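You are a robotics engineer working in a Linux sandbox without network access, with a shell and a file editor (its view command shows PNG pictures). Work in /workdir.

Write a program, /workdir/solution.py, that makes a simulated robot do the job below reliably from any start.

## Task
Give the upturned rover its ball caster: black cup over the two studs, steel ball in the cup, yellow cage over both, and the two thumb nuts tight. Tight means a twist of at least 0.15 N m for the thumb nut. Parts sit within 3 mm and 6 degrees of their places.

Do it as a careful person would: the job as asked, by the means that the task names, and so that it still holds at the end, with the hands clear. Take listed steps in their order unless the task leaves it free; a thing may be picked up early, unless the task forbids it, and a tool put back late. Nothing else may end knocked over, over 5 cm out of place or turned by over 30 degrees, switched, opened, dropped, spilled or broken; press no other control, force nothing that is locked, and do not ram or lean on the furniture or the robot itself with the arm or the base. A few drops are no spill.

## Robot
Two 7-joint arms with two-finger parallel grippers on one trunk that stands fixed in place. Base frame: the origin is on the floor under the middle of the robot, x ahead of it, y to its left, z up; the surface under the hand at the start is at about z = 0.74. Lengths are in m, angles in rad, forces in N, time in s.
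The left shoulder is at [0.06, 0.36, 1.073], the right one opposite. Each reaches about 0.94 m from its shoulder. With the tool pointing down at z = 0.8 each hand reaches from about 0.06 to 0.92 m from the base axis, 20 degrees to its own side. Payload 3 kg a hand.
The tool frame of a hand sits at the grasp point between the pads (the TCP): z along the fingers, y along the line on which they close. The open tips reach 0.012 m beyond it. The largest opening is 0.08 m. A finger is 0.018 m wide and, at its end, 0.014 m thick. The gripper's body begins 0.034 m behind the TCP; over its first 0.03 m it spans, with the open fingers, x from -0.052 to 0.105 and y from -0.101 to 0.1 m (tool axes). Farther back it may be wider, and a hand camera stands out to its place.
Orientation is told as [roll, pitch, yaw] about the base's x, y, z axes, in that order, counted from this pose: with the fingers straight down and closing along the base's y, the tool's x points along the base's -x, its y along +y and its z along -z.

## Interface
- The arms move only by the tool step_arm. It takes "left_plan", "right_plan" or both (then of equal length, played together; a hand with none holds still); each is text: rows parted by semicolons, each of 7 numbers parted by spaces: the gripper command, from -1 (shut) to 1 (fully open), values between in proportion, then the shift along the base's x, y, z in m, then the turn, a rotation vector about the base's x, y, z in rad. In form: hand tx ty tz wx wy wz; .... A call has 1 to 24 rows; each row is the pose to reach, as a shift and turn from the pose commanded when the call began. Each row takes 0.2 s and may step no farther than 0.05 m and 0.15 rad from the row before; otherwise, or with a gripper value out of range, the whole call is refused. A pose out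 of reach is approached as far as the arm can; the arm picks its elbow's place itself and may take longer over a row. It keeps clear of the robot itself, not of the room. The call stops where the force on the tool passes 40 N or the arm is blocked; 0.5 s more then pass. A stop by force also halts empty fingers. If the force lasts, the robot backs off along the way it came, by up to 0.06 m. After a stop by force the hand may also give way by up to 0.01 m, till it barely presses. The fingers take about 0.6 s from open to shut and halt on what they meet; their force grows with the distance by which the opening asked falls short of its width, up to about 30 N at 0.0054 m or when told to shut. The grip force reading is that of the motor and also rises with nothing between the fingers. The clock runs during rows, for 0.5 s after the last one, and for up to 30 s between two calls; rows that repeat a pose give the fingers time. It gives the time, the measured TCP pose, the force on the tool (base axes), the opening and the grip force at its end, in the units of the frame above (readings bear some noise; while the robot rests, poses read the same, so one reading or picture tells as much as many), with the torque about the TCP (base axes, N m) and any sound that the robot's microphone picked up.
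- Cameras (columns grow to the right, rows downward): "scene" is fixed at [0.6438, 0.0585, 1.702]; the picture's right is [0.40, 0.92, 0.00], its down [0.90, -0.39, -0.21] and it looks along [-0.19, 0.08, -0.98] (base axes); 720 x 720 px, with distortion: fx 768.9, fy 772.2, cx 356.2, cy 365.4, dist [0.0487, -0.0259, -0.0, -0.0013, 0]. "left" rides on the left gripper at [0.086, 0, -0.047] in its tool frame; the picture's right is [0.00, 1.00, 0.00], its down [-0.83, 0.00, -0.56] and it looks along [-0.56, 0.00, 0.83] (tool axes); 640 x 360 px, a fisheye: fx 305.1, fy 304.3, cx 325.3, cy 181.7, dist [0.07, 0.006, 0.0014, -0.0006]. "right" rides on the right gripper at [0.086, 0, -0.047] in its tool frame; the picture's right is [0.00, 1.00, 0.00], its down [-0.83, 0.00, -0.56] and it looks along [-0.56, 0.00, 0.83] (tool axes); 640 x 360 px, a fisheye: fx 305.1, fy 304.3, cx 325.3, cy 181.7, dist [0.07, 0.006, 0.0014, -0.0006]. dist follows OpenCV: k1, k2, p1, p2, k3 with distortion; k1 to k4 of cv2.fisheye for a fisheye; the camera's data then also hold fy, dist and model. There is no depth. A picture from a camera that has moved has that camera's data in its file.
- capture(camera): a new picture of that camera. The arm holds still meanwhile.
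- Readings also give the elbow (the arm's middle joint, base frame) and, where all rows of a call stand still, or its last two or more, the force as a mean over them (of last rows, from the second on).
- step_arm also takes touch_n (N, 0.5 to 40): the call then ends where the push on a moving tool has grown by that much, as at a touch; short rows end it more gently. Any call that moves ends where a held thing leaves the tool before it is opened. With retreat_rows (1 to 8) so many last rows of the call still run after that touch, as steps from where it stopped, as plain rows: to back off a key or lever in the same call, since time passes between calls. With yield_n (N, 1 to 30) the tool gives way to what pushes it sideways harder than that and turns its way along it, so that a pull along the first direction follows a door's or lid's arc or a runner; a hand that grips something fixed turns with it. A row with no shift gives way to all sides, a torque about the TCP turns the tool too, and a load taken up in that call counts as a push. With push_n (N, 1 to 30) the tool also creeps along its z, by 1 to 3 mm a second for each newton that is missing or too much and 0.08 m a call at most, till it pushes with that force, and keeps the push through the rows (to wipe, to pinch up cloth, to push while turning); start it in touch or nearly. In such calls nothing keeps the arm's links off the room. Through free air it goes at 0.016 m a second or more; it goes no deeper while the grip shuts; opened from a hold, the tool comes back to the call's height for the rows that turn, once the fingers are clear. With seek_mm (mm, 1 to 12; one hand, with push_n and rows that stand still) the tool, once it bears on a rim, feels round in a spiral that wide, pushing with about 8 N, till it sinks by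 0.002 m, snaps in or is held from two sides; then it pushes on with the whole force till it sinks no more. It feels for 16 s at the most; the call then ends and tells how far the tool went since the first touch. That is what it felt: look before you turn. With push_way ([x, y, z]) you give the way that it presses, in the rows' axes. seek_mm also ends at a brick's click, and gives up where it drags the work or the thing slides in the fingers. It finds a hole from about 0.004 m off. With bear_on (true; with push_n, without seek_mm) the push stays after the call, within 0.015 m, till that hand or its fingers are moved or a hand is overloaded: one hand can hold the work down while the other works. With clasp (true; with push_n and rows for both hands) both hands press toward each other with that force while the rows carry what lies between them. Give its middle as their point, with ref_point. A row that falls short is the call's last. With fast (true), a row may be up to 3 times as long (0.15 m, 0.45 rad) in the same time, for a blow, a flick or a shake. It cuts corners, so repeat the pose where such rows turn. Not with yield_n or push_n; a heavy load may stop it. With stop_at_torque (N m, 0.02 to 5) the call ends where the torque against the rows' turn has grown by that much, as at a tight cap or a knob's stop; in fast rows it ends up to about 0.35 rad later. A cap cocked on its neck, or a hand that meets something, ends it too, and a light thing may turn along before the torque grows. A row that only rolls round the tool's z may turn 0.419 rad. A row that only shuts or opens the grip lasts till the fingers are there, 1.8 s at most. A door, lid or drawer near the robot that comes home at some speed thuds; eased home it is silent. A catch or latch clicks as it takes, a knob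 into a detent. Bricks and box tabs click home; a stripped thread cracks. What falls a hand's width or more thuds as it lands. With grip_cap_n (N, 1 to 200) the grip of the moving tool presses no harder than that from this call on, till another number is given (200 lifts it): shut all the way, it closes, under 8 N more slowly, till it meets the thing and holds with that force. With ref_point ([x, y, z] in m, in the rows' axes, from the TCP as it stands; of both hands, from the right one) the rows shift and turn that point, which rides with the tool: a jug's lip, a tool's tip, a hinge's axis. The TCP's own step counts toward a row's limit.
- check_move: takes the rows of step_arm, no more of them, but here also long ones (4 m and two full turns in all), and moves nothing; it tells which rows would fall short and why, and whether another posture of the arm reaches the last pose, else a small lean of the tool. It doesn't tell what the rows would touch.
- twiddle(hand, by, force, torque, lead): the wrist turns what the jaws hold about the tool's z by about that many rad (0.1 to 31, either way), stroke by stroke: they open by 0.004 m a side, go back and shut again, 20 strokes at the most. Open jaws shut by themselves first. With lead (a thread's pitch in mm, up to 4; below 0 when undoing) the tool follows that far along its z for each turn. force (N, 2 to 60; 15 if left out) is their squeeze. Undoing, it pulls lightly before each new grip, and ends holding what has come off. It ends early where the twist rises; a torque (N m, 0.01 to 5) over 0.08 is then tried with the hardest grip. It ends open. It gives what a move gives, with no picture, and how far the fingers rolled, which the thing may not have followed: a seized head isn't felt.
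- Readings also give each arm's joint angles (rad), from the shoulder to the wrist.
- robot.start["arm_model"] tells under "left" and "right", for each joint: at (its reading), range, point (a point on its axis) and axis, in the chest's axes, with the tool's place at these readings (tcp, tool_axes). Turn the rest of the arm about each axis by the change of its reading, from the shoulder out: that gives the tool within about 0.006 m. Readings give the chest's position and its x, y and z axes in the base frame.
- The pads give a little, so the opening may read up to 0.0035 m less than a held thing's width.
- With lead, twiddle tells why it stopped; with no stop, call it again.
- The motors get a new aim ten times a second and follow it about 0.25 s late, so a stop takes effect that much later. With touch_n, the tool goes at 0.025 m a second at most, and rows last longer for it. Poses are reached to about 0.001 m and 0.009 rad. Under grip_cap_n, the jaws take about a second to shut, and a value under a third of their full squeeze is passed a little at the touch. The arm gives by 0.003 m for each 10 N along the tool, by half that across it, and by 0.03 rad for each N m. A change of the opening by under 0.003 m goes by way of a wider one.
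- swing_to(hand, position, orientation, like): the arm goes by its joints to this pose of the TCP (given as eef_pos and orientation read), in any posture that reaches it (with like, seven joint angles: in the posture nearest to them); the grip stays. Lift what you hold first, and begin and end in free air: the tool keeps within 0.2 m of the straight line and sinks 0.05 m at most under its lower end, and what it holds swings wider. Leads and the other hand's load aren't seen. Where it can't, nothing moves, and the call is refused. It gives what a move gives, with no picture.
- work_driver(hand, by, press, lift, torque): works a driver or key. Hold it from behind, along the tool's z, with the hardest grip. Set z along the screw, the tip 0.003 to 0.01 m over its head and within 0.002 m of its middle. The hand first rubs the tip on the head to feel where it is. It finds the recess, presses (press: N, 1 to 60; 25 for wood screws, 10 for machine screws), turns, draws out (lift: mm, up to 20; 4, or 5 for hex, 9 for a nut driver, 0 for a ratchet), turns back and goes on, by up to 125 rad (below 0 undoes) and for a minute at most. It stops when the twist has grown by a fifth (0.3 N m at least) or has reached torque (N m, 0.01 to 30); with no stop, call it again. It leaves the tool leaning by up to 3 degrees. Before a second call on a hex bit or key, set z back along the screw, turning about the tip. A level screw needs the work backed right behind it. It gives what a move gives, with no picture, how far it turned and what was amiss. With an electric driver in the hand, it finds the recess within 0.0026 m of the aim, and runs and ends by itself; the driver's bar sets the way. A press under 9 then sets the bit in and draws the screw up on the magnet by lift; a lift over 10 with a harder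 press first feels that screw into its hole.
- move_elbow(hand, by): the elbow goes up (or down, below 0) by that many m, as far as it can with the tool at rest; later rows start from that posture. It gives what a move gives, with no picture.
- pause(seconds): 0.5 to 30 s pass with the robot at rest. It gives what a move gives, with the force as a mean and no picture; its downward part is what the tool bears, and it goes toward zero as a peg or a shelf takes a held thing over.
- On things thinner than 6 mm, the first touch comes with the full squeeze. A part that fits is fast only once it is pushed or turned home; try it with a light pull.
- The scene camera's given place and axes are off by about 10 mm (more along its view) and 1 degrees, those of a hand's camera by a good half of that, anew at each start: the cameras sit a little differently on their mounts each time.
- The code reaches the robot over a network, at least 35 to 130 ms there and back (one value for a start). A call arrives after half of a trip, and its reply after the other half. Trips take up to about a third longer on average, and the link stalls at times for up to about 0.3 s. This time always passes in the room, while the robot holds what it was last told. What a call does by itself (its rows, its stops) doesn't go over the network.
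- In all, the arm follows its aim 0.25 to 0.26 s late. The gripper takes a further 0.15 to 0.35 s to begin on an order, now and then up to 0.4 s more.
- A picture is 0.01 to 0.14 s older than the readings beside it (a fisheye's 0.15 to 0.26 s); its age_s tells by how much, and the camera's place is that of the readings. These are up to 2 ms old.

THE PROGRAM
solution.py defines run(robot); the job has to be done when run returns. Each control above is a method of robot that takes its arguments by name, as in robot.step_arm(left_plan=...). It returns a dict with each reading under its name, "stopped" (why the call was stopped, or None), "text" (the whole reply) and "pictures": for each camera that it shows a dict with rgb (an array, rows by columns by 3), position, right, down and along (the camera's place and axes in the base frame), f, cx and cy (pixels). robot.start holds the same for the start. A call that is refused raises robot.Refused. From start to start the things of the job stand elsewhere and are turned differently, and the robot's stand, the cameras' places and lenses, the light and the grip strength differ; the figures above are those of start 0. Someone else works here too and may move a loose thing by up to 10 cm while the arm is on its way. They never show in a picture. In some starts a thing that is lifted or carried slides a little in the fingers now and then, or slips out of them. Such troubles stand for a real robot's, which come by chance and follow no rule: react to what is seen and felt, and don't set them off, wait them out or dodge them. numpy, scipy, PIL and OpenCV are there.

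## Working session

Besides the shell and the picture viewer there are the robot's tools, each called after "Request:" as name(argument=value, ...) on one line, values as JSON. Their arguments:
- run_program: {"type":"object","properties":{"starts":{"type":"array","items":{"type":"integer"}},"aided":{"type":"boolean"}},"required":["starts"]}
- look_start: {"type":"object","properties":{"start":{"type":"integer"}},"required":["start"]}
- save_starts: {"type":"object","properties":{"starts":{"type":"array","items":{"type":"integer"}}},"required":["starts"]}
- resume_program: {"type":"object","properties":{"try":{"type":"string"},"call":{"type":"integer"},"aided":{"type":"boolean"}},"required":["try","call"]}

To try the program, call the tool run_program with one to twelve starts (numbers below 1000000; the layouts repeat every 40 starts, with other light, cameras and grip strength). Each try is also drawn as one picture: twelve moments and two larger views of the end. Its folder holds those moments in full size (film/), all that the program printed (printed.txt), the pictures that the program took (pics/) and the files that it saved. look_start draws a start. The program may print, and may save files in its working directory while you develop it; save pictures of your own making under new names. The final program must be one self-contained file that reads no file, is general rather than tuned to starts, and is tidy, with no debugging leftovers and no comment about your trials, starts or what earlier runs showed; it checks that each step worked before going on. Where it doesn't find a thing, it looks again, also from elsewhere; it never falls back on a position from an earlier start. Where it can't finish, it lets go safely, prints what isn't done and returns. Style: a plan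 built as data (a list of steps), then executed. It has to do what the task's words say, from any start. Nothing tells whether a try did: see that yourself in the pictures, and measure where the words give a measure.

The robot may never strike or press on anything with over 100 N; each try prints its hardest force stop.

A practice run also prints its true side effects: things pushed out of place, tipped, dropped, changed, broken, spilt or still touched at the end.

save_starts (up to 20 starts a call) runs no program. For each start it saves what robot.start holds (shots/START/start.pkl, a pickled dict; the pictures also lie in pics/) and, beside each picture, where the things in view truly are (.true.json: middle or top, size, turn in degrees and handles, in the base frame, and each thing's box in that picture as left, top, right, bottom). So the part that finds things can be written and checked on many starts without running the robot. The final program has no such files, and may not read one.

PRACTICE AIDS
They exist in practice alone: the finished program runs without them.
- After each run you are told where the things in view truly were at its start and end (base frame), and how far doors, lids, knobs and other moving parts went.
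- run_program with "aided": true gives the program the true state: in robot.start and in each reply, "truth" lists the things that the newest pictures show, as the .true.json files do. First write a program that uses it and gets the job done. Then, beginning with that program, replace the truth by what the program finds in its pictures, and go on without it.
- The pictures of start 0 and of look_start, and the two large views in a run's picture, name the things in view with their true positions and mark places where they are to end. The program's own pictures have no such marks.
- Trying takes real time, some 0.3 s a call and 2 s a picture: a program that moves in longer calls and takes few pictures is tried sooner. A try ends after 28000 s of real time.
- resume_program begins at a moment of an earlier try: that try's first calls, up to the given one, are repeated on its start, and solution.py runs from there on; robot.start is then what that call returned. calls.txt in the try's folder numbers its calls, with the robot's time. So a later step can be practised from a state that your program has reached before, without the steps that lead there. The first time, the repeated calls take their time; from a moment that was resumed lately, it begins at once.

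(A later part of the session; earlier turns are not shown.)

View /workdir/runs/044_start176/film.png

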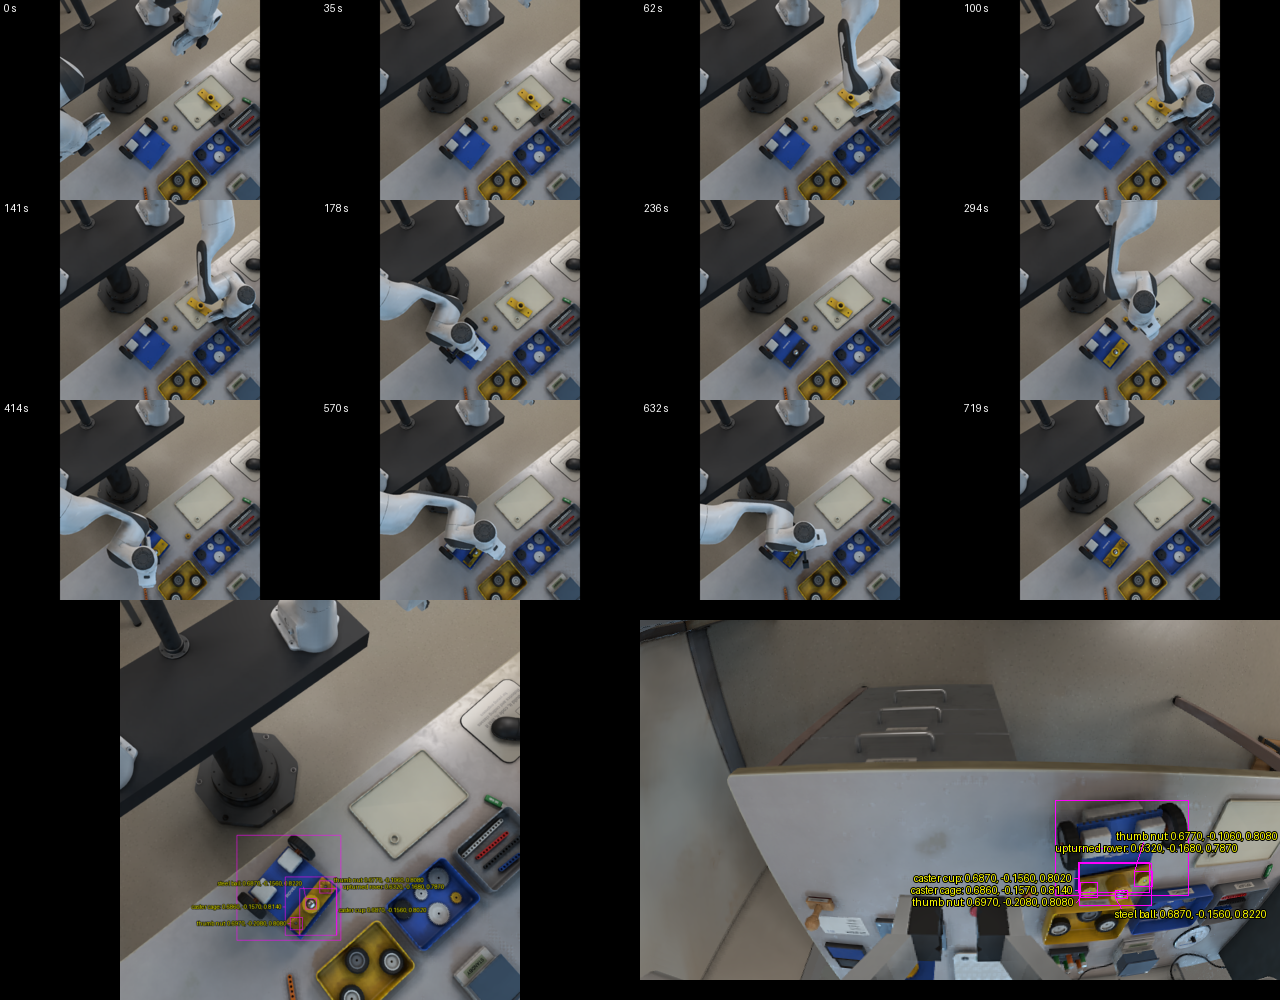

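```bash
cd /workdir && cp -r dev/src dev/src_bak_044 && cat dev/src/a_head.py dev/src/d_hand.py
```

```text
"""Fit the ball caster to the upturned rover.

The cameras survey the table, models of the parts are fitted to the edges in close views,
and every approach is guarded by touch.  The job is a list of steps (see make_plan); each
step checks its own result and is tried again when it fails.
"""
import copy
from collections import namedtuple

import cv2
import numpy as np
from scipy.spatial.transform import Rotation

# ---------------------------------------------------------------- measures (m, rad, N)

TABLE_Z = 0.74
BOARD_HEIGHT = 0.005

# The rover's frame lies on its deck midway between the studs; x runs through both studs
# and y toward the motors.
DECK_HEIGHT, DECK_THICKNESS = 0.050, 0.007
DECK_HALF_WIDTH, DECK_FRONT, DECK_BACK = 0.071, -0.0297, 0.1322
STUD_X, STUD_RADIUS, STUD_HEIGHT = 0.052, 0.0029, 0.024
MOTOR_X, MOTOR_Y, MOTOR_HALF_X, MOTOR_HALF_Y, MOTOR_HEIGHT = 0.046, 0.1043, 0.0209, 0.0202, 0.0215
WHEEL_X, WHEEL_HALF_WIDTH, WHEEL_RADIUS, WHEEL_TOP = 0.088, 0.010, 0.038, 0.045

# Cup, cage and nut have their frames in the middle of their undersides, the ball at its foot.
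PLATE_HALF_LENGTH, PLATE_HALF_WIDTH, PLATE_THICKNESS = 0.0657, 0.0207, 0.0061
HOLE_RADIUS = 0.0036
Boss = namedtuple("Boss", "radius bore top")
BOSS = {"cup": Boss(0.0149, 0.0094, 0.024), "cage": Boss(0.0192, 0.0112, 0.036)}
NUT_RADIUS, NUT_BORE, NUT_HEIGHT = 0.0125, 0.0034, 0.013
BALL_RADIUS = 0.0125

PLATES = {"cup", "cage"}

SHOULDER = {"left": np.array([0.06, 0.36, 1.073]), "right": np.array([0.06, -0.36, 1.073])}
FULL_OPENING, FINGERTIP = 0.08, 0.012
UP = np.array([0.0, 0.0, 1.0])
YAWS = np.arange(24) * np.pi / 12


class Setback(Exception):
    """An action did not have the effect that it should have had."""


class Blocked(Setback):
    """A hand met something on its way to this pose."""

    def __init__(self, message, pose):
        super().__init__(message)
        self.pose = pose


class WrongWayUp(Setback):
    """A nut slides down its stud without taking the thread."""


# ---------------------------------------------------------------- geometry

def rotation(vector):
    return Rotation.from_rotvec(vector).as_matrix()


def rotation_vector(matrix):
    return Rotation.from_matrix(matrix).as_rotvec()


def heading(angle):
    return np.stack([np.cos(angle), np.sin(angle), np.zeros_like(angle)], axis=-1)


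def bearing(vector):
    return float(np.arctan2(vector[1], vector[0]))


def wrap(angle, period=2 * np.pi):
    return (angle + period / 2) % period - period / 2


def ramp(values, low, high):
    return np.clip((values - low) / (high - low), 0.0, 1.0)


def at_height(point, z):
    return np.array([point[0], point[1], z])


def flat_distance(a, b):
    return float(np.hypot(a[0] - b[0], a[1] - b[1]))


class Pose:
    """A frame: its origin and, as columns, its axes."""

    def __init__(self, origin, axes=None):
        self.origin = np.array(origin, float)
        self.axes = np.eye(3) if axes is None else axes

    @staticmethod
    def turned(origin, yaw, lean=0.0):
        """A frame turned about the vertical and then leant about its own y."""
        return Pose(origin, rotation(yaw * UP) @ rotation([0.0, lean, 0.0]))

    def __matmul__(self, other):
        return Pose(self.to_world(other.origin), self.axes @ other.axes)

    def inverse(self):
        return Pose(-self.axes.T @ self.origin, self.axes.T)

    def to_world(self, points):
        return np.asarray(points) @ self.axes.T + self.origin

    def to_local(self, points):
        return (np.asarray(points) - self.origin) @ self.axes

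    def nudged(self, change):
        """The frame shifted by change[:3] and turned by change[3:], in its own axes."""
        return self @ Pose(change[:3], rotation(change[3:]))

    def shifted(self, shift):
        return Pose(self.origin + shift, self.axes)

    @property
    def yaw(self):
        return bearing(self.axes[:, 0])

    @property
    def slant(self):
        return float(np.arccos(np.clip(self.axes[2, 2], -1.0, 1.0)))


def rolled(pose, angle):
    return pose @ Pose.turned(np.zeros(3), angle)


# ---------------------------------------------------------------- shapes

Solid = namedtuple("Solid", "x y half_x half_y bottom top is_round")


def box(x, y, half_x, half_y, bottom, top):
    return Solid(x, y, half_x, half_y, bottom, top, False)


def cylinder(x, y, radius, bottom, top):
    return Solid(x, y, radius, radius, bottom, top, True)


def sideways_distance(solid, x, y):
    """How far points lie outside the solid as seen from above (below 0: inside)."""
    if solid.is_round:
        return np.hypot(x - solid.x, y - solid.y) - solid.half_x
    return np.maximum(abs(x - solid.x) - solid.half_x, abs(y - solid.y) - solid.half_y)


def solid_points(solid, spacing):
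    """A lattice of points that fills a box or covers a cylinder's side."""
    spans = [(solid.x - solid.half_x, solid.x + solid.half_x),
             (solid.y - solid.half_y, solid.y + solid.half_y), (solid.bottom, solid.top)]
    ticks = [np.linspace(low, high, int((high - low) / spacing) + 2) for low, high in spans]
    if solid.is_round:
        rim = solid.half_x * heading(np.arange(16) * np.pi / 8) + (solid.x, solid.y, 0.0)
        return np.concatenate([rim + z * UP for z in ticks[2]])
    return np.stack(np.meshgrid(*ticks), axis=-1).reshape(-1, 3)


DECK = box(0.0, (DECK_FRONT + DECK_BACK) / 2, DECK_HALF_WIDTH, (DECK_BACK - DECK_FRONT) / 2,
           -DECK_THICKNESS, 0.0)
STUDS = [cylinder(side * STUD_X, 0.0, STUD_RADIUS, 0.0, STUD_HEIGHT) for side in (-1, 1)]
MOTORS = [box(side * MOTOR_X, MOTOR_Y, MOTOR_HALF_X, MOTOR_HALF_Y, 0.0, MOTOR_HEIGHT)
          for side in (-1, 1)]
WHEELS = [box(side * WHEEL_X, MOTOR_Y, WHEEL_HALF_WIDTH, WHEEL_RADIUS,
              WHEEL_TOP - 2 * WHEEL_RADIUS, WHEEL_TOP) for side in (-1, 1)]
PLATE = box(0.0, 0.0, PLATE_HALF_LENGTH, PLATE_HALF_WIDTH, 0.0, PLATE_THICKNESS)
SOLIDS = {
    "rover": [DECK, *STUDS, *MOTORS, *WHEELS],
    "cup": [PLATE, cylinder(0.0, 0.0, BOSS["cup"].radius, PLATE_THICKNESS, BOSS["cup"].top)],
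    "cage": [PLATE, cylinder(0.0, 0.0, BOSS["cage"].radius, PLATE_THICKNESS, BOSS["cage"].top)],
    "nut": [cylinder(0.0, 0.0, NUT_RADIUS, 0.0, NUT_HEIGHT)],
    "ball": [cylinder(0.0, 0.0, BALL_RADIUS, 0.0, 2 * BALL_RADIUS)],
}

# A hand's frame is at its grasp point; with the fingers down, z is up, the fingers close
# along y and the camera is on the side of -x.  The palm is a cross of body and camera mount.
PALM = [box(0.0, 0.0, 0.03, 0.101, 0.034, 0.064), box(-0.0265, 0.0, 0.0785, 0.027, 0.034, 0.064)]


def finger_solids(opening):
    return [box(0.0, side * (opening + thickness) / 2, 0.009, thickness / 2, bottom, top)
            for side in (-1, 1)
            for thickness, bottom, top in ((0.016, -FINGERTIP, 0.006), (0.024, 0.006, 0.034))]


class Thing:
    """The rover or a part, where it is believed to be."""

    def __init__(self, kind, pose):
        self.kind = kind
        self.pose = pose

    @property
    def position(self):
        return self.pose.origin

    @property
    def on_its_side(self):
        return self.pose.slant > 1.0

    def distance(self, points, with_space_below=False):
        """How far points lie outside the thing, or outside it and all that it covers."""
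        x, y, z = np.moveaxis(self.pose.to_local(points), -1, 0)
        distances = []
        for solid in SOLIDS[self.kind]:
            above = z - solid.top
            upright = above if with_space_below else np.maximum(above, solid.bottom - z)
            distances.append(np.maximum(sideways_distance(solid, x, y), upright))
        return np.min(distances, axis=0)


def middle(thing):
    return thing.pose.to_world([0.0, DECK.y if thing.kind == "rover" else 0.0, 0.0])


# ---------------------------------------------------------------- moving a hand

ROW_SHIFT, ROW_TURN, ROW_ROLL, MOST_ROWS = 0.035, 0.14, 0.4, 20
TRAVEL_Z = 0.88
SHUT = 0.0
WIDTH_TOLERANCE = 0.004
HANGING_FORCE = 3.5

# The wrist lies this far up the tool and off its axis, and the arm holds it this far at most.
WRIST_HEIGHT, WRIST_OFFSET, ARM_LENGTH = 0.22, 0.088, 0.718
LEAST_SPARE_REACH = 0.008
WRIST_MIDDLE, WRIST_RANGE = 0.8, 2.6
PARKED_JOINTS = [-0.19, -0.73, 0.0, 2.7, 0.0, 1.17, -0.19]
CAMERA_PLACE, CAMERA_TILT = np.array([-0.086, 0.0, 0.047]), 0.594


class Hand:
    """One arm with its gripper and camera."""

    def __init__(self, robot, name):
        self.robot, self.name = robot, name
        self.side = 1 if name == "left" else -1
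        self.readings = robot.start
        self.aim = self.pose
        self.opening = FULL_OPENING
        self.mount = Mount()
        self.held = None
        self.held_width = None
        self.grip = None
        self.put_back_at = None

    def reading(self, key):
        return self.readings[f"{self.name}_{key}"]

    @property
    def pose(self):
        return Pose(self.reading("eef_pos"),
                    Rotation.from_euler("xyz", self.reading("orientation")).as_matrix())

    @property
    def width(self):
        return self.reading("grip_width")

    @property
    def winding(self):
        """The largest turn of the shoulder, the upper arm or the forearm about its own axis."""
        return max(abs(angle) for angle in self.reading("joint angles")[:5:2])

    def holds(self, width):
        return abs(self.width - width) < WIDTH_TOLERANCE

    def outward(self, point):
        return bearing(point - SHOULDER[self.name])

    def spare_reach(self, points, up=UP):
        """How much farther the arm could stretch with its grasp point at these points."""
        span = points + WRIST_HEIGHT * up - SHOULDER[self.name]
        along = span @ up
        across = np.linalg.norm(span - np.multiply.outer(along, up), axis=-1)
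        return ARM_LENGTH - np.hypot(across - WRIST_OFFSET, along)

    def wrist_turn(self, pose):
        """How far the last joint is from the middle of its range."""
        return wrap(pose.yaw - self.outward(pose.origin) + self.side * WRIST_MIDDLE)

    def reaches(self, pose, sweep=0.0):
        return (self.spare_reach(pose.origin, pose.axes[:, 2]) > LEAST_SPARE_REACH
                and abs(self.wrist_turn(pose)) + sweep < WRIST_RANGE)

    def within_reach(self, pose, spare):
        """The pose, drawn toward the shoulder as far as needed."""
        lack = max(0.0, spare - self.spare_reach(pose.origin, pose.axes[:, 2]))
        return pose.shifted(-lack * heading(self.outward(pose.origin)))

    def path(self, goal, row_shift, row_turn):
        """Poses from the present aim to the goal, turning the way that the wrist can."""
        ends = []
        for pose in (self.aim, goal):
            yaw = self.outward(pose.origin) - self.side * WRIST_MIDDLE + self.wrist_turn(pose)
            ends.append(np.array([*pose.origin, yaw,
                                  *rotation_vector(rotation(-yaw * UP) @ pose.axes)]))
        change = ends[1] - ends[0]
        count = int(max(np.linalg.norm(change[:3]) / row_shift,
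                        (abs(change[3]) + np.linalg.norm(change[4:])) / row_turn)) + 1
        return [self.within_reach(Pose(way[:3], rotation(way[3] * UP) @ rotation(way[4:])), 0.004)
                for way in np.linspace(*ends, count + 1)[1:]]

    def play(self, rows, **options):
        """Run rows of (opening, pose) and tell why they were stopped, if they were."""
        numbers = [[2 * opening / FULL_OPENING - 1, *(pose.origin - self.aim.origin),
                    *rotation_vector(pose.axes @ self.aim.axes.T)] for opening, pose in rows]
        plan = ";".join(" ".join(f"{number:.5f}" for number in row) for row in numbers)
        self.readings = self.robot.step_arm(**{f"{self.name}_plan": plan}, **options)
        self.opening, self.aim = rows[-1]
        if self.readings["stopped"]:
            self.aim = self.pose
        if self.held and not self.holds(self.held_width):
            raise Setback(f"the {self.held.kind} slipped out")
        return self.readings["stopped"]

    def follow(self, goal, row_shift=ROW_SHIFT, row_turn=ROW_TURN, **options):
        rows = [(self.opening, pose) for pose in self.path(goal, row_shift, row_turn)]
        for first in range(0, len(rows), MOST_ROWS):
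            stopped = self.play(rows[first:first + MOST_ROWS], **options)
            if stopped:
                return stopped
        return None

    def misses(self, goal, shift, turn):
        return (np.linalg.norm(self.pose.origin - goal.origin) > shift
                or np.linalg.norm(rotation_vector(self.pose.axes @ goal.axes.T)) > turn)

    def move(self, goal):
        """Go through free air."""
        for _ in range(3):
            stopped = self.follow(goal)
            if stopped:
                raise Setback(f"the {self.name} hand was stopped: {stopped}")
            if not self.misses(goal, 0.006, 0.05):
                return
            self.settle()
            if not self.misses(goal, 0.006, 0.05):
                return
            self.aim = self.pose
        raise Setback(f"the {self.name} hand does not get to its goal")

    def feel(self, goal, force=4.0):
        """Go slowly, and tell whether a touch ended the move."""
        return bool(self.follow(goal, row_shift=0.005, touch_n=force))

    def touch(self, goal, force=4.0):
        """Creep toward something that is expected in the way, and tell whether it was met."""
        return bool(self.follow(goal, row_shift=0.002, touch_n=force))

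    def settle(self):
        self.readings = self.robot.pause(seconds=0.5)
        self.aim = self.aim.nudged(0.5 * np.concatenate(
            [self.aim.to_local(self.pose.origin),
             rotation_vector(self.aim.axes.T @ self.pose.axes)]))

    def home_in(self, goal):
        """Trim the hand's pose onto a goal that is close by."""
        for _ in range(4):
            self.settle()
            if not self.misses(goal, 0.0006, 0.008):
                return
            self.move(goal)

    def is_low(self):
        return self.aim.origin[2] < TRAVEL_Z - 0.02

    def is_caught(self):
        """Lift the held part a little; if something hangs on it, lower it again."""
        start = self.aim
        self.follow(start.shifted(0.012 * UP))
        if self.reading("force")[2] > -HANGING_FORCE:
            return False
        self.follow(start)
        return True

    def rise(self):
        if self.is_low():
            if self.held and self.is_caught():
                raise Setback(f"the {self.held.kind} is caught")
            self.move(Pose(at_height(self.aim.origin, TRAVEL_Z), self.aim.axes))

    def travel(self, goal):
        self.rise()
        if self.misses(goal, 0.002, 0.02):
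            self.move(goal)

    def set_opening(self, opening):
        self.play([(opening, self.aim)])

    def look(self):
        self.settle()
        picture = self.robot.capture(camera=self.name)["pictures"][self.name]
        return View(picture, self.mount).without(self.pose, finger_solids(self.width))

    def vantage(self, point, height, turn=0.0, leans=(0.4, 0.2, 0.0)):
        """A pose that has the point in mid-picture, from as nearly above as the arm allows."""
        yaw = self.outward(point) + turn
        for lean in leans:
            eye = point + height * (UP - np.tan(CAMERA_TILT - lean - 0.08) * heading(yaw))
            pose = Pose.turned(eye, yaw, lean) @ Pose(-CAMERA_PLACE)
            pose = Pose(at_height(pose.origin, max(pose.origin[2], TRAVEL_Z)), pose.axes)
            if self.spare_reach(pose.origin, pose.axes[:, 2]) > 0.02:
                break
        return self.within_reach(pose, 0.02)

    def park(self):
        """Go aside, where the arm has room to unwind."""
        goal = Pose([0.38, 0.42 * self.side, 1.08])
        self.rise()
        if self.misses(goal, 0.006, 0.05):
            self.follow(goal)
        if self.winding > 0.5 and self.pose.origin[2] > TRAVEL_Z + 0.04:
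            self.readings = self.robot.swing_to(hand=self.name, position=goal.origin.tolist(),
                                                orientation=[0.0, 0.0, 0.0], like=PARKED_JOINTS)
            self.aim = self.pose if self.readings["stopped"] else goal
        if self.misses(goal, 0.02, 0.1):
            self.move(goal)
```

```bash
cd /workdir && cat dev/src/b_vision.py
```

```text
# ---------------------------------------------------------------- pictures

class Mount:
    """How a camera really sits, as a nudge from where it is said to sit."""

    def __init__(self):
        self.error = np.zeros(6)
        self.calibrated = False


class Grid:
    """Square cells over the table; rows run along x and columns along y."""

    def __init__(self, low, high, step):
        self.low, self.step = np.array(low[:2]), step
        ticks = [np.arange(low[axis], high[axis] + step / 2, step) for axis in (0, 1)]
        self.x, self.y = np.meshgrid(*ticks, indexing="ij")

    @staticmethod
    def around(centre, radius, step):
        return Grid(centre - radius, centre + radius, step)

    def points(self, z):
        return np.stack([self.x, self.y, np.full_like(self.x, z)], axis=-1)

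    def read(self, values, points):
        cells = np.rint((points[..., :2] - self.low) / self.step).astype(int)
        cells = np.clip(cells, 0, np.array(self.x.shape) - 1)
        return values[cells[..., 0], cells[..., 1]]

    def disc(self, radius):
        size = 2 * int(round(radius / self.step)) + 1
        return cv2.getStructuringElement(cv2.MORPH_ELLIPSE, (size, size))


class View:
    """A picture and the camera that took it."""

    def __init__(self, picture, mount):
        self.rgb = np.asarray(picture["rgb"], np.float32)
        self.lens = picture
        self.mount = mount
        self.stated_pose = Pose(picture["position"], np.column_stack(
            [picture["right"], picture["down"], picture["along"]]))
        self.usable = np.zeros(self.rgb.shape[:2], np.uint8)
        self.usable[3:-3, 3:-3] = 1

    @property
    def pose(self):
        return self.stated_pose.nudged(self.mount.error)

    def project(self, points, pose=None):
        x, y, z = np.moveaxis((pose or self.pose).to_local(points), -1, 0)
        off_axis = np.hypot(x, y) + 1e-12
        angle = np.arctan2(off_axis, z)
        k = self.lens["dist"]
        if self.lens["model"] == "fisheye":
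            angle = np.minimum(angle, 1.5)
            radius = angle * np.polyval([k[3], k[2], k[1], k[0], 1.0], angle ** 2)
        else:
            slope = np.tan(np.minimum(angle, 0.9))
            radius = slope * np.polyval([k[4], k[1], k[0], 1.0], slope ** 2)
        return np.stack([self.lens["cx"] + self.lens["f"] * radius * x / off_axis,
                         self.lens["cy"] + self.lens["fy"] * radius * y / off_axis], axis=-1)

    def colours(self, pixels):
        pixels = pixels.astype(np.float32)
        return cv2.remap(self.rgb, pixels[..., 0], pixels[..., 1], cv2.INTER_CUBIC,
                         borderMode=cv2.BORDER_REPLICATE).clip(0, 255)

    def shows(self, pixels):
        cells = np.clip(np.rint(pixels).astype(int), 0, np.array(self.usable.shape[::-1]) - 1)
        return self.usable[cells[..., 1], cells[..., 0]] > 0

    def without(self, pose, solids):
        """The same view, less the part of the picture that these solids cover."""
        view = copy.copy(self)
        view.usable = self.usable.copy()
        for solid in solids:
            pixels = self.project(pose.to_world(solid_points(solid, 0.02)))
            hull = cv2.convexHull(np.rint(pixels).astype(np.int32))
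            cv2.fillConvexPoly(view.usable, hull, 0)
            cv2.polylines(view.usable, [hull], True, 0, 5 if self.mount.calibrated else 40)
        return view

    def from_above(self, grid, z):
        """The picture laid onto a level grid, and which cells it shows."""
        pixels = self.project(grid.points(z))
        return self.colours(pixels), self.shows(pixels)


# ---------------------------------------------------------------- outlines

# An outline runs anticlockwise as the camera sees it.  Its cue weighs red, green and blue so
# that the inside exceeds the outside; with no cue any contrast will do.
Outline = namedtuple("Outline", "points tangents cues")
BLUE, YELLOW = np.array([-1.0, -0.3, 0.3]), np.array([0.6, 0.4, -1.0])
DARK, ANY = np.array([-0.15, -0.25, -0.6]), np.zeros(3)
EDGE_SPACING = 0.002


def outline(points, tangents, cue):
    return Outline(points, np.broadcast_to(tangents, points.shape),
                   np.broadcast_to(cue, points.shape))


def line(start, end, cue, trim):
    start, end = np.array(start), np.array(end)
    length = np.linalg.norm(end - start)
    tangent = (end - start) / length
    along = np.linspace(trim, length - trim, max(2, int((length - 2 * trim) / EDGE_SPACING)))
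    return outline(start + along[:, None] * tangent, tangent, cue)


def arc(centre, radius, cue, start=0.0, end=2 * np.pi):
    count = max(2, int((end - start) * max(radius / EDGE_SPACING * 1.3, 3.0)))
    angles = start + (np.arange(count) + 0.5) / count * (end - start)
    return outline(centre + radius * heading(angles), heading(angles + np.pi / 2), cue)


def box_outlines(solid, eye, cue, trim, with_creases=False):
    """The box's silhouette and, if asked for, the top edges of the sides that face the eye."""
    signs = np.array([(1, -1), (1, 1), (-1, 1), (-1, -1)])
    corners = signs * (solid.half_x, solid.half_y) + (solid.x, solid.y)
    over, under = eye[2] - solid.top, solid.bottom - eye[2]
    outlines = []
    for side, (start, end) in enumerate(zip(corners, np.roll(corners, -1, axis=0))):
        beyond = (eye[:2] - start) @ heading(side * np.pi / 2)[:2]
        first, last = (start, end) if beyond > 0 else (end, start)
        if (beyond > 0) != (under > 0):
            outlines.append(line([*first, solid.bottom], [*last, solid.bottom], cue, trim))
        if (beyond > 0) != (over > 0):
            outlines.append(line([*last, solid.top], [*first, solid.top], cue, trim))
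        if with_creases and beyond > 0.6 * over > 0:
            outlines.append(line([*start, solid.top], [*end, solid.top], ANY, trim))
    return outlines


def cylinder_outlines(solid, eye, cue, trim):
    """The far rim, the two flanks and the near foot."""
    foot, top = (np.array([solid.x, solid.y, z]) for z in (solid.bottom, solid.top))
    radius, toward, span = solid.half_x, bearing(eye - foot), flat_distance(eye, foot)
    if span <= radius:
        return [arc(top, radius, cue)]
    half = np.arccos(radius / span)
    right, left = radius * heading(toward + half), radius * heading(toward - half)
    return [arc(top, radius, cue, toward + half, toward - half + 2 * np.pi),
            line(foot + right, top + right, cue, trim), line(top + left, foot + left, cue, trim),
            arc(foot, radius, cue, toward - half, toward + half)]


def outlines_of(kind, eye):
    """The edges of a thing as seen from the eye, all in the thing's own frame."""
    if kind == "rover":
        parts = box_outlines(DECK, eye, BLUE, 0.004)
        for stud in STUDS:
            parts += cylinder_outlines(stud, eye, ANY, 0.002)[1:3]
        for motor in MOTORS:
            parts += box_outlines(motor, eye, ANY, 0.008)
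    elif kind == "nut":
        parts = cylinder_outlines(SOLIDS[kind][0], eye, YELLOW, 0.002)
        parts.append(arc(NUT_HEIGHT * UP, NUT_BORE, -YELLOW + 2 * DARK))
    else:
        cue = DARK if kind == "cup" else YELLOW
        parts = box_outlines(PLATE, eye, cue, 0.003, with_creases=True)
        parts += cylinder_outlines(SOLIDS[kind][1], eye, ANY, 0.002)[:3]
        parts.append(arc(BOSS[kind].top * UP, BOSS[kind].bore, ANY))
        parts += [arc(np.array([stud.x, 0.0, PLATE_THICKNESS]), HOLE_RADIUS, ANY)
                  for stud in STUDS]
    return Outline(*(np.concatenate(column) for column in zip(*parts)))


# ---------------------------------------------------------------- fitting models to edges

Edges = namedtuple("Edges", "view points pixels normals expected")
Fit = namedtuple("Fit", "pose support")
FAINTEST_EDGE = 0.05

# How far a fit may expect to move a thing along and about its own axes.
HELD_STILL = 1e-6
LEVEL = np.array([0.02, 0.02, HELD_STILL, HELD_STILL, HELD_STILL, 0.2])
UPRIGHT = np.array([0.02, 0.02, 0.002, HELD_STILL, HELD_STILL, 0.2])
LYING = np.array([0.01, 0.01, 0.0005, 0.02, 0.02, 0.2])
FREE = np.array([0.01, 0.01, 0.005, 0.02, 0.02, 0.2])
TUMBLED = np.array([0.01, 0.01, 0.01, 0.1, 0.1, 0.2])
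ON_RIM = np.array([0.002, 0.01, 0.01, 0.3, HELD_STILL, HELD_STILL])
PLATE_IN_HAND = np.array([0.002, 0.002, 0.002, 0.03, 0.02, 0.02])
NUT_IN_HAND = np.array([0.0005, 0.0002, 0.0005, HELD_STILL, 0.01, HELD_STILL])
MOUNT_SPREAD = np.array([0.006, 0.006, 0.006, 0.012, 0.012, 0.012])


def in_sight(points, eye, things):
    """Which points are hidden from the eye by none of the things."""
    steps = np.geomspace(0.002, 0.14, 36)
    rays = (eye - points) / np.linalg.norm(eye - points, axis=1, keepdims=True)
    path = points[:, None] + steps[:, None] * rays[:, None]
    seen = np.ones(len(points), bool)
    for thing in things:
        seen &= (thing.distance(path) > 0.02 * steps - 0.0004).all(axis=1)
    return seen


def find_edges(thing, view, others, reach):
    """The strongest edge within reach (pixels) across each visible point of the outlines."""
    eye = view.pose.origin
    model = outlines_of(thing.kind, thing.pose.to_local(eye))
    points = thing.pose.to_world(model.points)
    pixels = view.project(points)
    tangents = view.project(thing.pose.to_world(model.points + 1e-4 * model.tangents)) - pixels
    stride = np.linalg.norm(tangents, axis=1, keepdims=True) + 1e-12
    tangents /= stride
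    normals = np.column_stack([-tangents[:, 1], tangents[:, 0]])
    cued = model.cues.any(axis=1)
    visible = view.shows(pixels) & in_sight(points, eye, [thing, *others]) & (stride[:, 0] > 0.03)
    if reach > 3 and cued.any():
        visible &= cued

    offsets = np.arange(-reach - 1.0, reach + 1.1, 0.25)
    across = pixels[:, None] + offsets[:, None] * normals[:, None]
    profiles = np.mean([view.colours(across + side * tangents[:, None]) for side in (-1, 0, 1)], 0)
    steps = profiles[:, :-6] - profiles[:, 6:]
    offsets = offsets[3:-3]
    strength = np.where(cued[:, None], (steps * model.cues[:, None]).sum(axis=2),
                        np.sqrt((steps ** 2).mean(axis=2)))
    strength /= profiles.mean(axis=(1, 2))[:, None] + 30.0

    rows = np.arange(len(points))
    best = np.clip(strength.argmax(axis=1), 1, len(offsets) - 2)
    before, peak, after = (strength[rows, best + k] for k in (-1, 0, 1))
    found = visible & (peak > FAINTEST_EDGE) & (peak >= before) & (peak >= after)
    offset = offsets[best] + 0.125 * (before - after) / np.minimum(before - 2 * peak + after, -1e-9)
    return Edges(view, model.points[found], (pixels + offset[:, None] * normals)[found],
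                 normals[found], int(visible.sum()))


def fit(thing, views, spread, others=(), reaches=(9, 6, 3, 2, 2), apparent=None):
    """Move a thing's model onto the edges in the views, and tell how much of it the last shows.

    Given where the thing appears to be in each view, their common mount is corrected too.
    """
    mount, calibrate = views[0].mount, apparent is not None
    others = [other for other in others if flat_distance(other.position, thing.position) < 0.25]
    spread = np.concatenate([spread, MOUNT_SPREAD]) if calibrate else spread
    state = np.concatenate([np.zeros(6), mount.error]) if calibrate else np.zeros(6)

    def misfit(state):
        pose = thing.pose.nudged(state[:6])
        gaps = []
        for seen in edges:
            camera = seen.view.stated_pose.nudged(state[6:]) if calibrate else None
            pixels = seen.view.project(pose.to_world(seen.points), camera)
            gaps.append(((pixels - seen.pixels) * seen.normals).sum(axis=1))
        return np.concatenate(gaps)

    for reach in reaches:
        guesses, apparent = apparent or [thing.pose.nudged(state[:6])] * len(views), None
        edges = [find_edges(Thing(thing.kind, guess), view, others, reach)
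                 for guess, view in zip(guesses, views)]
        gaps = misfit(state)
        slopes = np.column_stack([(misfit(state + nudge) - gaps) / 1e-6
                                  for nudge in 1e-6 * np.eye(len(state))])
        change = np.zeros_like(state)
        for scale in np.geomspace(reach, max(0.6, reach / 5), 8):
            weighted = slopes.T / (1 + ((gaps + slopes @ change) / scale) ** 2)
            change = -np.linalg.solve(weighted @ slopes + np.diag(spread ** -2.0),
                                      weighted @ gaps + state / spread ** 2)
        state = state + change
        if calibrate:
            mount.error = state[6:]

    agreeing = abs(misfit(state)[sum(len(seen.points) for seen in edges[:-1]):]) < 1.0
    return Fit(thing.pose.nudged(state[:6]), float(agreeing.sum() / max(edges[-1].expected, 24)))


def close_fit(thing, views, spread, others=()):
    """Fit a thing that is seen from so near that its creases may be taken for its outline.

    Where the views cannot be reconciled, the last one decides.
    """
    first = fit(thing, views, spread, others, reaches=(12, 8, 5, 3, 2, 2))
    nearby = [Thing(thing.kind, first.pose @ Pose(0.001 * heading(angle)))
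              for angle in np.arange(4) * np.pi / 2]
    fits = [first] + [fit(guess, views, spread, others, reaches=(3, 2, 2)) for guess in nearby]
    if len(views) > 1 and max(result.support for result in fits) < 0.6:
        fits.append(close_fit(thing, views[-1:], spread, others))
    return max(fits, key=lambda result: result.support)


def ball_likeness(view, centres):
    """A ball has a faint rim; it mirrors calm ground below its horizon and lamps above it."""
    toward = view.pose.origin - centres.mean(axis=0)
    pixel = np.linalg.norm(toward) / view.lens["f"]
    toward /= np.linalg.norm(toward)
    across = np.cross(toward, [1.0, 1.0, 0.0])
    across /= np.linalg.norm(across)
    axes = np.array([across, np.cross(toward, across), toward])

    def shade(offsets):
        return np.log(view.colours(view.project(centres[:, None] + offsets)) + 12.0)

    rim = heading(np.arange(40) * np.pi / 20) @ axes
    inside, outside, beyond = (shade((BALL_RADIUS + k * pixel) * rim) for k in (-1, 1, 3))
    edge = abs(outside - inside).mean(axis=2) - abs(beyond - outside).mean(axis=2)

    disc = np.mgrid[-8:9, -8:9].reshape(2, -1).T / 8.0
    disc = disc[np.linalg.norm(disc, axis=1) < 0.97]
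    facing = np.sqrt(1 - (disc ** 2).sum(axis=1))
    normals = np.column_stack([disc, facing]) @ axes
    rise = 2 * facing * normals[:, 2] - toward[2]
    ground, room = rise < -0.1, rise > 0.05
    mirrored = shade(BALL_RADIUS * normals)
    mirrored -= np.median(mirrored[:, ground], axis=1, keepdims=True)
    odd, bright = ramp(abs(mirrored).max(axis=2), 0.1, 0.3), ramp(mirrored.min(axis=2), 0.15, 0.5)
    lamps = 0.3 - abs(bright[:, room].mean(axis=1) - 0.3)
    return (np.clip(edge / 0.1, -1, 1).mean(axis=1) + 1.3 * lamps + 0.27 * odd[:, room].mean(axis=1)
            - (0.8 * odd + 1.5 * bright)[:, ground].mean(axis=1))


def fit_ball(ball, views):
    """Find the ball near its believed place in each view, and cross the lines of sight."""
    centre = ball.position + BALL_RADIUS * UP
    centres = Grid.around(centre, 0.01, 0.0006).points(centre[2]).reshape(-1, 3)
    rises = np.linspace(-0.008, 0.008, 33)
    tracks, supports = [], []
    for view in views:
        likeness = ball_likeness(view, centres)
        ray = centres[likeness.argmax()] - view.pose.origin
        tracks.append(view.pose.origin + ray + np.outer(rises / ray[2], ray) - BALL_RADIUS * UP)
        supports.append(likeness.max())
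    costs = np.var(tracks, axis=0).sum(axis=1) / 0.0006 ** 2 + (rises / 0.005) ** 2
    foot = tracks[-1][np.where(tracks[-1][:, 2] > TABLE_Z - 0.0003, costs, np.inf).argmin()]
    return Fit(Pose(foot, ball.pose.axes), float(min(supports)))
```

```bash
cd /workdir && cat dev/src/c_find.py
```

```text
# ---------------------------------------------------------------- finding things

Sighting = namedtuple("Sighting", "score pose")
Pattern = namedtuple("Pattern", "height step radius period least_score")
PATTERNS = {
    "rover": Pattern(DECK_HEIGHT, 0.004, 0.19, 2 * np.pi, 0.5),
    "cup": Pattern(0.008, 0.0025, 0.09, np.pi, 0.55),
    "cage": Pattern(0.008, 0.0025, 0.09, np.pi, 0.55),
    "nut": Pattern(0.010, 0.0015, 0.03, None, 0.65),
    "ball": Pattern(0.015, 0.0015, 0.03, None, 0.75),
}
TINT = {"cup": "dark", "cage": "yellow"}
LEAST_BALL_SCORE = 1.6
LEAST_SUPPORT = {"rover": 0.4, "cup": 0.5, "cage": 0.5, "nut": 0.35, "ball": 0.35}
LEAST_SILHOUETTE = 0.5

# How a stray plate may lie: how high its middle is over the table or deck, and its slope.
PROPPED = [(height, slope) for height in (0.004, 0.014, 0.025)
           for slope in (0.0, 0.2, -0.2, 0.45, -0.45) if 0.05 * abs(slope) < height + 0.007]


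def blurred(image, grid, width):
    return cv2.GaussianBlur(image, (0, 0), width / grid.step)


def shades(view, grid, z):
    """The view from above as logarithms, 0 for the colour of the bare table."""
    colours, shown = view.from_above(grid, z)
    pixels = np.log(view.rgb[::4, ::4].reshape(-1, 3) + 12.0)
    plain = pixels[np.ptp(pixels, axis=1) < 0.3]
    brightness = plain.mean(axis=1)
    table = np.median(plain[brightness >= np.median(brightness)], axis=0)
    return np.log(colours + 12.0) - table, shown


def tints(shade):
    """How surely each cell is blue, yellow or dark."""
    red, green, blue = np.moveaxis(shade, -1, 0)
    return {"blue": ramp(blue - np.maximum(red, green), 0.15, 0.4),
            "yellow": ramp(np.minimum(red, green) - blue, 0.3, 0.6),
            "dark": ramp(-shade.max(axis=-1), 0.35, 0.75)}


def contrast(shade, grid):
    """The change of shade over 2 mm at each cell."""
    smooth = blurred(shade, grid, 0.0008)
    slopes = np.gradient(smooth, grid.step, axis=(0, 1))
    return 0.002 * np.sqrt((slopes[0] ** 2 + slopes[1] ** 2).mean(axis=-1))


def sharpness(view, grid):
    """How much fine detail the picture has at each cell of the table."""
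    shade = np.log(view.rgb + 12.0)
    detail = abs(cv2.GaussianBlur(shade, (0, 0), 0.9) - cv2.GaussianBlur(shade, (0, 0), 2.2))
    detail = cv2.dilate(detail.mean(axis=2), np.ones((3, 3)))
    pixels = view.project(grid.points(TABLE_Z + BOARD_HEIGHT)).astype(np.float32)
    return cv2.remap(detail, pixels[..., 0], pixels[..., 1], cv2.INTER_LINEAR)


def template(kind, x, y, on_deck):
    """Weights by tint that add up to about 1 on the thing and to 0 on an even ground."""
    def mean_of(region):
        return region / region.sum()

    def band(solid, inner, outer):
        distance = sideways_distance(solid, x, y)
        return (inner < distance) & (distance < outer)

    if kind == "rover":
        motors, wheels = (np.any([band(solid, -1, -0.002) for solid in solids], axis=0)
                          for solids in (MOTORS, WHEELS))
        deck = band(DECK, -1, -0.002) & ~motors & (y > PLATE_HALF_WIDTH + 0.005)
        around = band(DECK, 0.004, 0.02)
        return {"blue": mean_of(deck) - 0.4 * mean_of(motors) - 0.6 * mean_of(around),
                "dark": 0.25 * (mean_of(wheels) - mean_of(motors))}
    solid = SOLIDS[kind][0]
    if kind == "nut":
        around = mean_of(band(solid, 0.005, 0.013))
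        yellow = mean_of(band(solid, -0.008, -0.001)) - 1.5 * around
        return {"yellow": yellow} if on_deck else {"yellow": yellow, "blue": -around}
    inside = band(solid, -1, -0.002) & (np.hypot(x, y) > BOSS[kind].radius)
    ends = abs(x) > PLATE_HALF_LENGTH
    around = band(solid, 0.003, 0.013)
    weights = mean_of(inside) - 0.6 * mean_of(around & ~ends) - 0.4 * mean_of(around & ends)
    return {TINT[kind]: weights}


def template_scores(kind, shade, shown, grid, on_deck):
    """For each cell, the best match of the thing's template and the yaw that gives it."""
    pattern = PATTERNS[kind]
    layers = {name: np.where(shown, layer, 0.3).astype(np.float32)
              for name, layer in tints(shade).items()}
    half = int(pattern.radius / grid.step)
    x, y = np.mgrid[-half:half + 1, -half:half + 1] * grid.step
    yaws = np.arange(0.0, pattern.period, np.pi / 40) if pattern.period else np.zeros(1)
    scores = []
    for yaw in yaws:
        weights = template(kind, x * np.cos(yaw) + y * np.sin(yaw),
                           y * np.cos(yaw) - x * np.sin(yaw), on_deck)
        scores.append(sum(cv2.filter2D(layers[name], -1, kernel.astype(np.float32))
                          for name, kernel in weights.items()))
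    return np.max(scores, axis=0), yaws[np.argmax(scores, axis=0)]


def ball_scores(shade, shown, grid, strayed):
    """The ball is a speckled spot with a bright, cool glint, as light as the calm ground round it.

    A ball that has strayed may have rolled against something, so one calm side will do.
    """
    half = int(PATTERNS["ball"].radius / grid.step)
    x, y = np.mgrid[-half:half + 1, -half:half + 1] * grid.step
    radius = np.hypot(x, y)
    spot, ring = radius < 0.011, (0.017 <= radius) & (radius < 0.022)

    def mean(image, region):
        return cv2.filter2D(np.float32(image), -1, np.float32(region / region.sum()))

    red, _, blue = np.moveaxis(shade, -1, 0)
    grey = blurred(shade.mean(axis=-1), grid, 0.0008)
    cool = blurred(blue + 0.7 * (blue - red), grid, 0.0015)
    cool -= cv2.medianBlur(np.uint8(100 + 50 * cool.clip(-2, 3)), 2 * half + 1) / 50.0 - 2
    glint = (0.7 * ramp(cv2.dilate(grey, grid.disc(0.009)), -0.1, 0.4)
             + 0.3 * ramp(cv2.dilate(cool, grid.disc(0.009)), 0.15, 0.65))
    busy, painted = ramp(contrast(shade, grid), 0.05, 0.15), ramp(np.ptp(shade, axis=-1), 0.35, 0.7)
    down, across = np.gradient(grey)
    streaky = (np.hypot(mean(down ** 2 - across ** 2, spot), mean(2 * down * across, spot))
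               / np.maximum(mean(down ** 2 + across ** 2, spot), 1e-6))
    ground = mean(grey, ring)
    dark = 0.6 * ramp(ground - mean(grey, spot), 0.1, 0.4) + ramp(-ground, 0.7, 1.1)
    sides = [x * way[0] + y * way[1] > 0 for way in heading(YAWS[::3])] if strayed else [True]
    unrest = np.min([mean(busy + painted, ring & side) for side in sides], axis=0)
    score = glint + mean(busy - painted, spot) - 0.6 * streaky - dark - 0.7 * unrest
    return np.where(mean(shown, radius < 0.02) > 0.98, score, 0.0), np.zeros_like(score)


def sightings(kind, view, low, high, strayed=False, on_deck=False):
    """Where a thing of this kind seems to stand between two corners of the table, best first."""
    pattern = PATTERNS[kind]
    floor = TABLE_Z + (DECK_HEIGHT if on_deck else 0.0)
    grid = Grid(low - pattern.radius, high + pattern.radius, pattern.step)
    shade, shown = shades(view, grid, floor + pattern.height)
    if kind == "ball":
        scores, yaws = ball_scores(shade, shown, grid, strayed)
    else:
        scores, yaws = template_scores(kind, shade, shown, grid, on_deck)
    scores[(grid.x < low[0]) | (grid.x > high[0]) | (grid.y < low[1]) | (grid.y > high[1])] = 0.0
    z = floor + (DECK_HEIGHT if kind == "rover" else 0.0 if on_deck else BOARD_HEIGHT / 2)
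    least_score = pattern.least_score * (0.7 if strayed else 1.0)
    found = []
    while scores.max() > least_score and len(found) < (12 if strayed else 6):
        cell = np.unravel_index(scores.argmax(), scores.shape)
        span = np.hypot(grid.x - grid.x[cell], grid.y - grid.y[cell])
        weights = np.maximum(scores - 0.9 * scores[cell], 0.0) * (span < 0.01)
        centre = [np.average(grid.x, weights=weights), np.average(grid.y, weights=weights), z]
        found.append(Sighting(float(scores[cell]), Pose.turned(centre, yaws[cell])))
        scores[span < 0.75 * pattern.radius] = 0.0
    if kind == "ball":
        fits = [fit_ball(Thing(kind, seen.pose), [view]) for seen in found]
        found = [Sighting(seen.score + result.support, result.pose)
                 for seen, result in zip(found, fits)]
        found = [seen for seen in found if seen.score > LEAST_BALL_SCORE]
    return sorted(found, key=lambda seen: -seen.score)


def new_sightings(kind, view, low, high, known, strayed):
    """The sightings that the known things do not explain; a stray part may be on the deck."""
    rovers = [thing for thing in known if thing.kind == "rover"]
    found = [seen for seen in sightings(kind, view, low, high, strayed)
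             if in_sight(seen.pose.origin[None] + 0.012 * UP, view.pose.origin, rovers)[0]]
    if strayed and kind != "ball":
        for thing in known:
            if kind == "nut" and thing.kind == "cage":
                view = view.without(thing.pose, SOLIDS["cage"])
        found += [seen for seen in sightings(kind, view, low, high, strayed, on_deck=True)
                  if rovers[0].distance(seen.pose.origin) < 0.01]
    return [seen for seen in sorted(found, key=lambda seen: -seen.score)
            if all(flat_distance(seen.pose.origin, thing.position) > 0.018
                   for thing in known if thing.kind == kind)]


def fit_propped(plate, view, others):
    """Fit a plate that may rest on something or lean against it."""
    def best(guesses):
        fits = [fit(Thing(plate.kind, guess), [view], TUMBLED, others) for guess in guesses]
        return max(fits, key=lambda result: result.support
                   * (result.pose.origin[2] > plate.position[2] - 0.008))

    ray = plate.position + PATTERNS[plate.kind].height * UP - view.pose.origin
    sloped = best(Pose.turned(plate.position + ray * height / ray[2], plate.pose.yaw, slope)
                  for height, slope in PROPPED)
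    return best(sloped.pose.nudged([0.0, 0.0, 0.0, roll, 0.0, 0.0])
                for roll in np.linspace(-0.45, 0.45, 7))


def fit_on_rim(nut, view, others):
    """Fit a nut that stands on its rim; the face toward the camera counts as its top."""
    centre = nut.position + NUT_RADIUS * UP
    toward = bearing(view.pose.origin - centre)
    guesses = [Pose.turned(centre, toward + turn, np.pi / 2) @ Pose(-NUT_HEIGHT / 2 * UP)
               for turn in np.linspace(-1.4, 1.4, 8)]
    return max((fit(Thing("nut", guess), [view], ON_RIM, others) for guess in guesses),
               key=lambda result: result.support)


def fit_on_edge(plate, view, others):
    """Fit a plate that lies on one of its long edges, starting from its best silhouette."""
    centre = plate.position + PLATE_HALF_WIDTH * UP
    grid = Grid.around(centre, 0.13, 0.002)
    shade, shown = shades(view, grid, centre[2])
    layer = np.float32(tints(shade)[TINT[plate.kind]] * shown)
    guesses = []
    for turn in np.add.outer([0.0, np.pi], np.linspace(-0.3, 0.3, 7)).ravel():
        pose = Pose.turned(centre, plate.pose.yaw + turn).nudged([0, 0, 0, np.pi / 2, 0, 0])
        covered = shown & ~view.without(pose, SOLIDS[plate.kind]).from_above(grid, centre[2])[1]
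        around = (cv2.dilate(np.uint8(covered), grid.disc(0.008)) > 0) & ~covered
        weights = covered / max(1, covered.sum()) - around / max(1, around.sum())
        scores = cv2.filter2D(layer, -1, np.float32(weights))
        cell = np.unravel_index(scores.argmax(), scores.shape)
        guesses.append(Sighting(scores[cell], Pose(grid.points(centre[2])[cell], pose.axes)))
    score, pose = max(guesses, key=lambda guess: guess.score)
    in_picture = view.shows(view.project(pose.to_world(solid_points(PLATE, 0.02))))
    if score < LEAST_SILHOUETTE or in_picture.mean() < 0.8:
        return Fit(pose, 0.0)
    fits = [fit(Thing(plate.kind, pose.nudged([0.0, rise, 0.0, roll, 0.0, 0.0])), [view], TUMBLED,
                others) for rise in (0.0, 0.008) for roll in (-0.3, 0.0, 0.3)]
    return max(fits, key=lambda result: result.support
               * (result.pose.origin[2] > centre[2] - 0.008))


TILTED_FITS = {"cup": (fit_propped, fit_on_edge), "cage": (fit_propped, fit_on_edge),
               "nut": (fit_on_rim,)}


def nut_slide(nut, view):
    """How far a nut has slid down in the fingers, as its dark bore shows."""
    slides = np.arange(-0.002, 0.012, 0.0005)
    tops = nut.pose.to_world(NUT_HEIGHT * UP) - slides[:, None] * UP
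    bore, face = (view.colours(view.project(tops[:, None] + radius * heading(YAWS))).sum(axis=-1)
                  for radius in (0.6 * NUT_BORE, 2 * NUT_BORE))
    return slides[np.argmax(np.percentile(face + 30, 30, axis=1) / (bore + 30).mean(axis=1))]


def fit_in_hand(part, view):
    """Fit a held part, which may have slid down or turned in the fingers."""
    if part.kind == "nut":
        slid = Thing("nut", part.pose.shifted(-nut_slide(part, view) * UP))
        return max(Fit(slid.pose, LEAST_SUPPORT["nut"]), close_fit(slid, [view], NUT_IN_HAND),
                   key=lambda result: result.support)
    fits = []
    for slide, turn in [(slide, turn) for slide in (0.0, 0.008) for turn in (0.0, -0.1, 0.1)]:
        guess = Thing(part.kind, rolled(part.pose, turn).shifted(-slide * UP))
        fits.append(close_fit(guess, [view], PLATE_IN_HAND))
        if fits[-1].support > 0.75:
            break
    return max(fits, key=lambda result: result.support)


def recognise(thing, view, radius, others, spread, strayed=False):
    """The pose of a thing within the radius of where it is believed to be, if it shows there."""
    period = PATTERNS[thing.kind].period
    found = new_sightings(thing.kind, view, thing.position - radius, thing.position + radius,
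                          others, strayed)
    found.sort(key=lambda seen: 2 * flat_distance(seen.pose.origin, thing.position) - seen.score)
    for sighting in found[:3]:
        if thing.kind == "ball":
            return sighting.pose
        turn = wrap(sighting.pose.yaw - thing.pose.yaw, period) if period else 0.0
        guess = Thing(thing.kind, Pose.turned(sighting.pose.origin, thing.pose.yaw + turn))
        result = fit(guess, [view], spread, others)
        for fit_tilted in TILTED_FITS[thing.kind] if strayed else ():
            tilted = fit_tilted(guess, view, others)
            if tilted.support > max(result.support, LEAST_SUPPORT[thing.kind]) + 0.1:
                result = tilted
        if result.support >= LEAST_SUPPORT[thing.kind]:
            return result.pose
    return None


def tinted_share(plate, view):
    """How much of a level plate shows in the plate's own colour."""
    grid = Grid.around(plate.position, PLATE_HALF_LENGTH, 0.002)
    z = plate.position[2] + PLATE_THICKNESS / 2
    shade, shown = shades(view, grid, z)
    shown &= plate.distance(grid.points(z)) < -0.002
    return tints(shade)[TINT[plate.kind]][shown].sum() / max(1, shown.sum())


def ball_shows_in_cup(view, foot):
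    """Whether the cup's mouth holds something that is neither black nor the deck's blue."""
    grid = Grid.around(foot, 0.005, 0.0005)
    shade, shown = shades(view, grid, foot[2] + 1.7 * BALL_RADIUS)
    return (shown & (shade.max(axis=-1) > -0.45) & (tints(shade)["blue"] < 0.5)).mean() > 0.2


def table_edge(roughness, shown, grid, spots):
    """How far each cell lies inside the table's near edge, the last long line before the spots."""
    nearest = min(spots, key=lambda spot: spot[0])
    across = grid.y[0] - nearest[1]
    slopes = np.linspace(-0.15, 0.15, 31)[:, None]
    roughness = cv2.dilate(roughness, grid.disc(grid.step))
    for x in np.arange(nearest[0] - 0.008, nearest[0] - 0.16, -grid.step):
        lines = np.stack(np.broadcast_arrays(x + slopes * across, grid.y[0]), axis=-1)
        seen = grid.read(shown, lines)
        shares = (seen & (grid.read(roughness, lines) > 0.035)).sum(axis=1) / seen.sum(1).clip(150)
        if shares.max() > 0.75:
            return grid.x - x - slopes[shares.argmax()] * (grid.y - nearest[1])
    return grid.x - nearest[0] + 0.015


class Ground:
    """What one view tells about the table between the known things.

    The table reaches at least to the things and to the spots where parts were picked up.
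    The spot of a part that is about to be lifted counts as bare.
    """

    LOW_CLUTTER, BULKY_CLUTTER = 0.012, 0.043

    def __init__(self, view, centre, things, spots, lifted=None):
        self.grid = grid = Grid.around(centre, 0.36, 0.002)
        shade, in_picture = shades(view, grid, TABLE_Z + BOARD_HEIGHT)
        shown, vacated, taken = in_picture.copy(), False, np.zeros_like(in_picture)
        for thing in things:
            rest = view.without(thing.pose, SOLIDS[thing.kind])
            hidden = in_picture & ~rest.from_above(grid, TABLE_Z + BOARD_HEIGHT)[1]
            shown &= ~hidden
            if thing is lifted:
                vacated = cv2.dilate(np.uint8(hidden), grid.disc(0.006)) > 0
            else:
                taken |= thing.distance(grid.points(TABLE_Z), with_space_below=True) < 0.01
        roughness = contrast(shade, grid)
        odd = (np.ptp(shade, axis=-1) > 0.5) | (shade.max(axis=-1) < -0.75)
        rough = np.uint8(shown & ((roughness > 0.07) | odd) | ~in_picture)
        bulky = cv2.morphologyEx(rough, cv2.MORPH_CLOSE, grid.disc(0.012))
        bulky = cv2.morphologyEx(bulky, cv2.MORPH_OPEN, grid.disc(0.02))
        self.heights = TABLE_Z + np.maximum(self.LOW_CLUTTER * rough, self.BULKY_CLUTTER * bulky)
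        self.certainty = np.maximum(ramp(sharpness(view, grid), 0.0, 0.08) ** 2, odd | (bulky > 0))
        self.inland = table_edge(roughness, shown, grid, [*spots, *map(middle, things)])
        bare = (shown & (rough == 0) | vacated) & (bulky == 0) & (self.inland > 0)
        self.room = cv2.distanceTransform(np.uint8(bare & ~taken), cv2.DIST_L2, 5) * grid.step

    def under(self, points):
        """How likely points are to be inside something rather than in a soft shadow or in air."""
        inside = points[..., 2] < self.grid.read(self.heights, points)
        return inside * np.maximum(0.1, self.grid.read(self.certainty, points))
```

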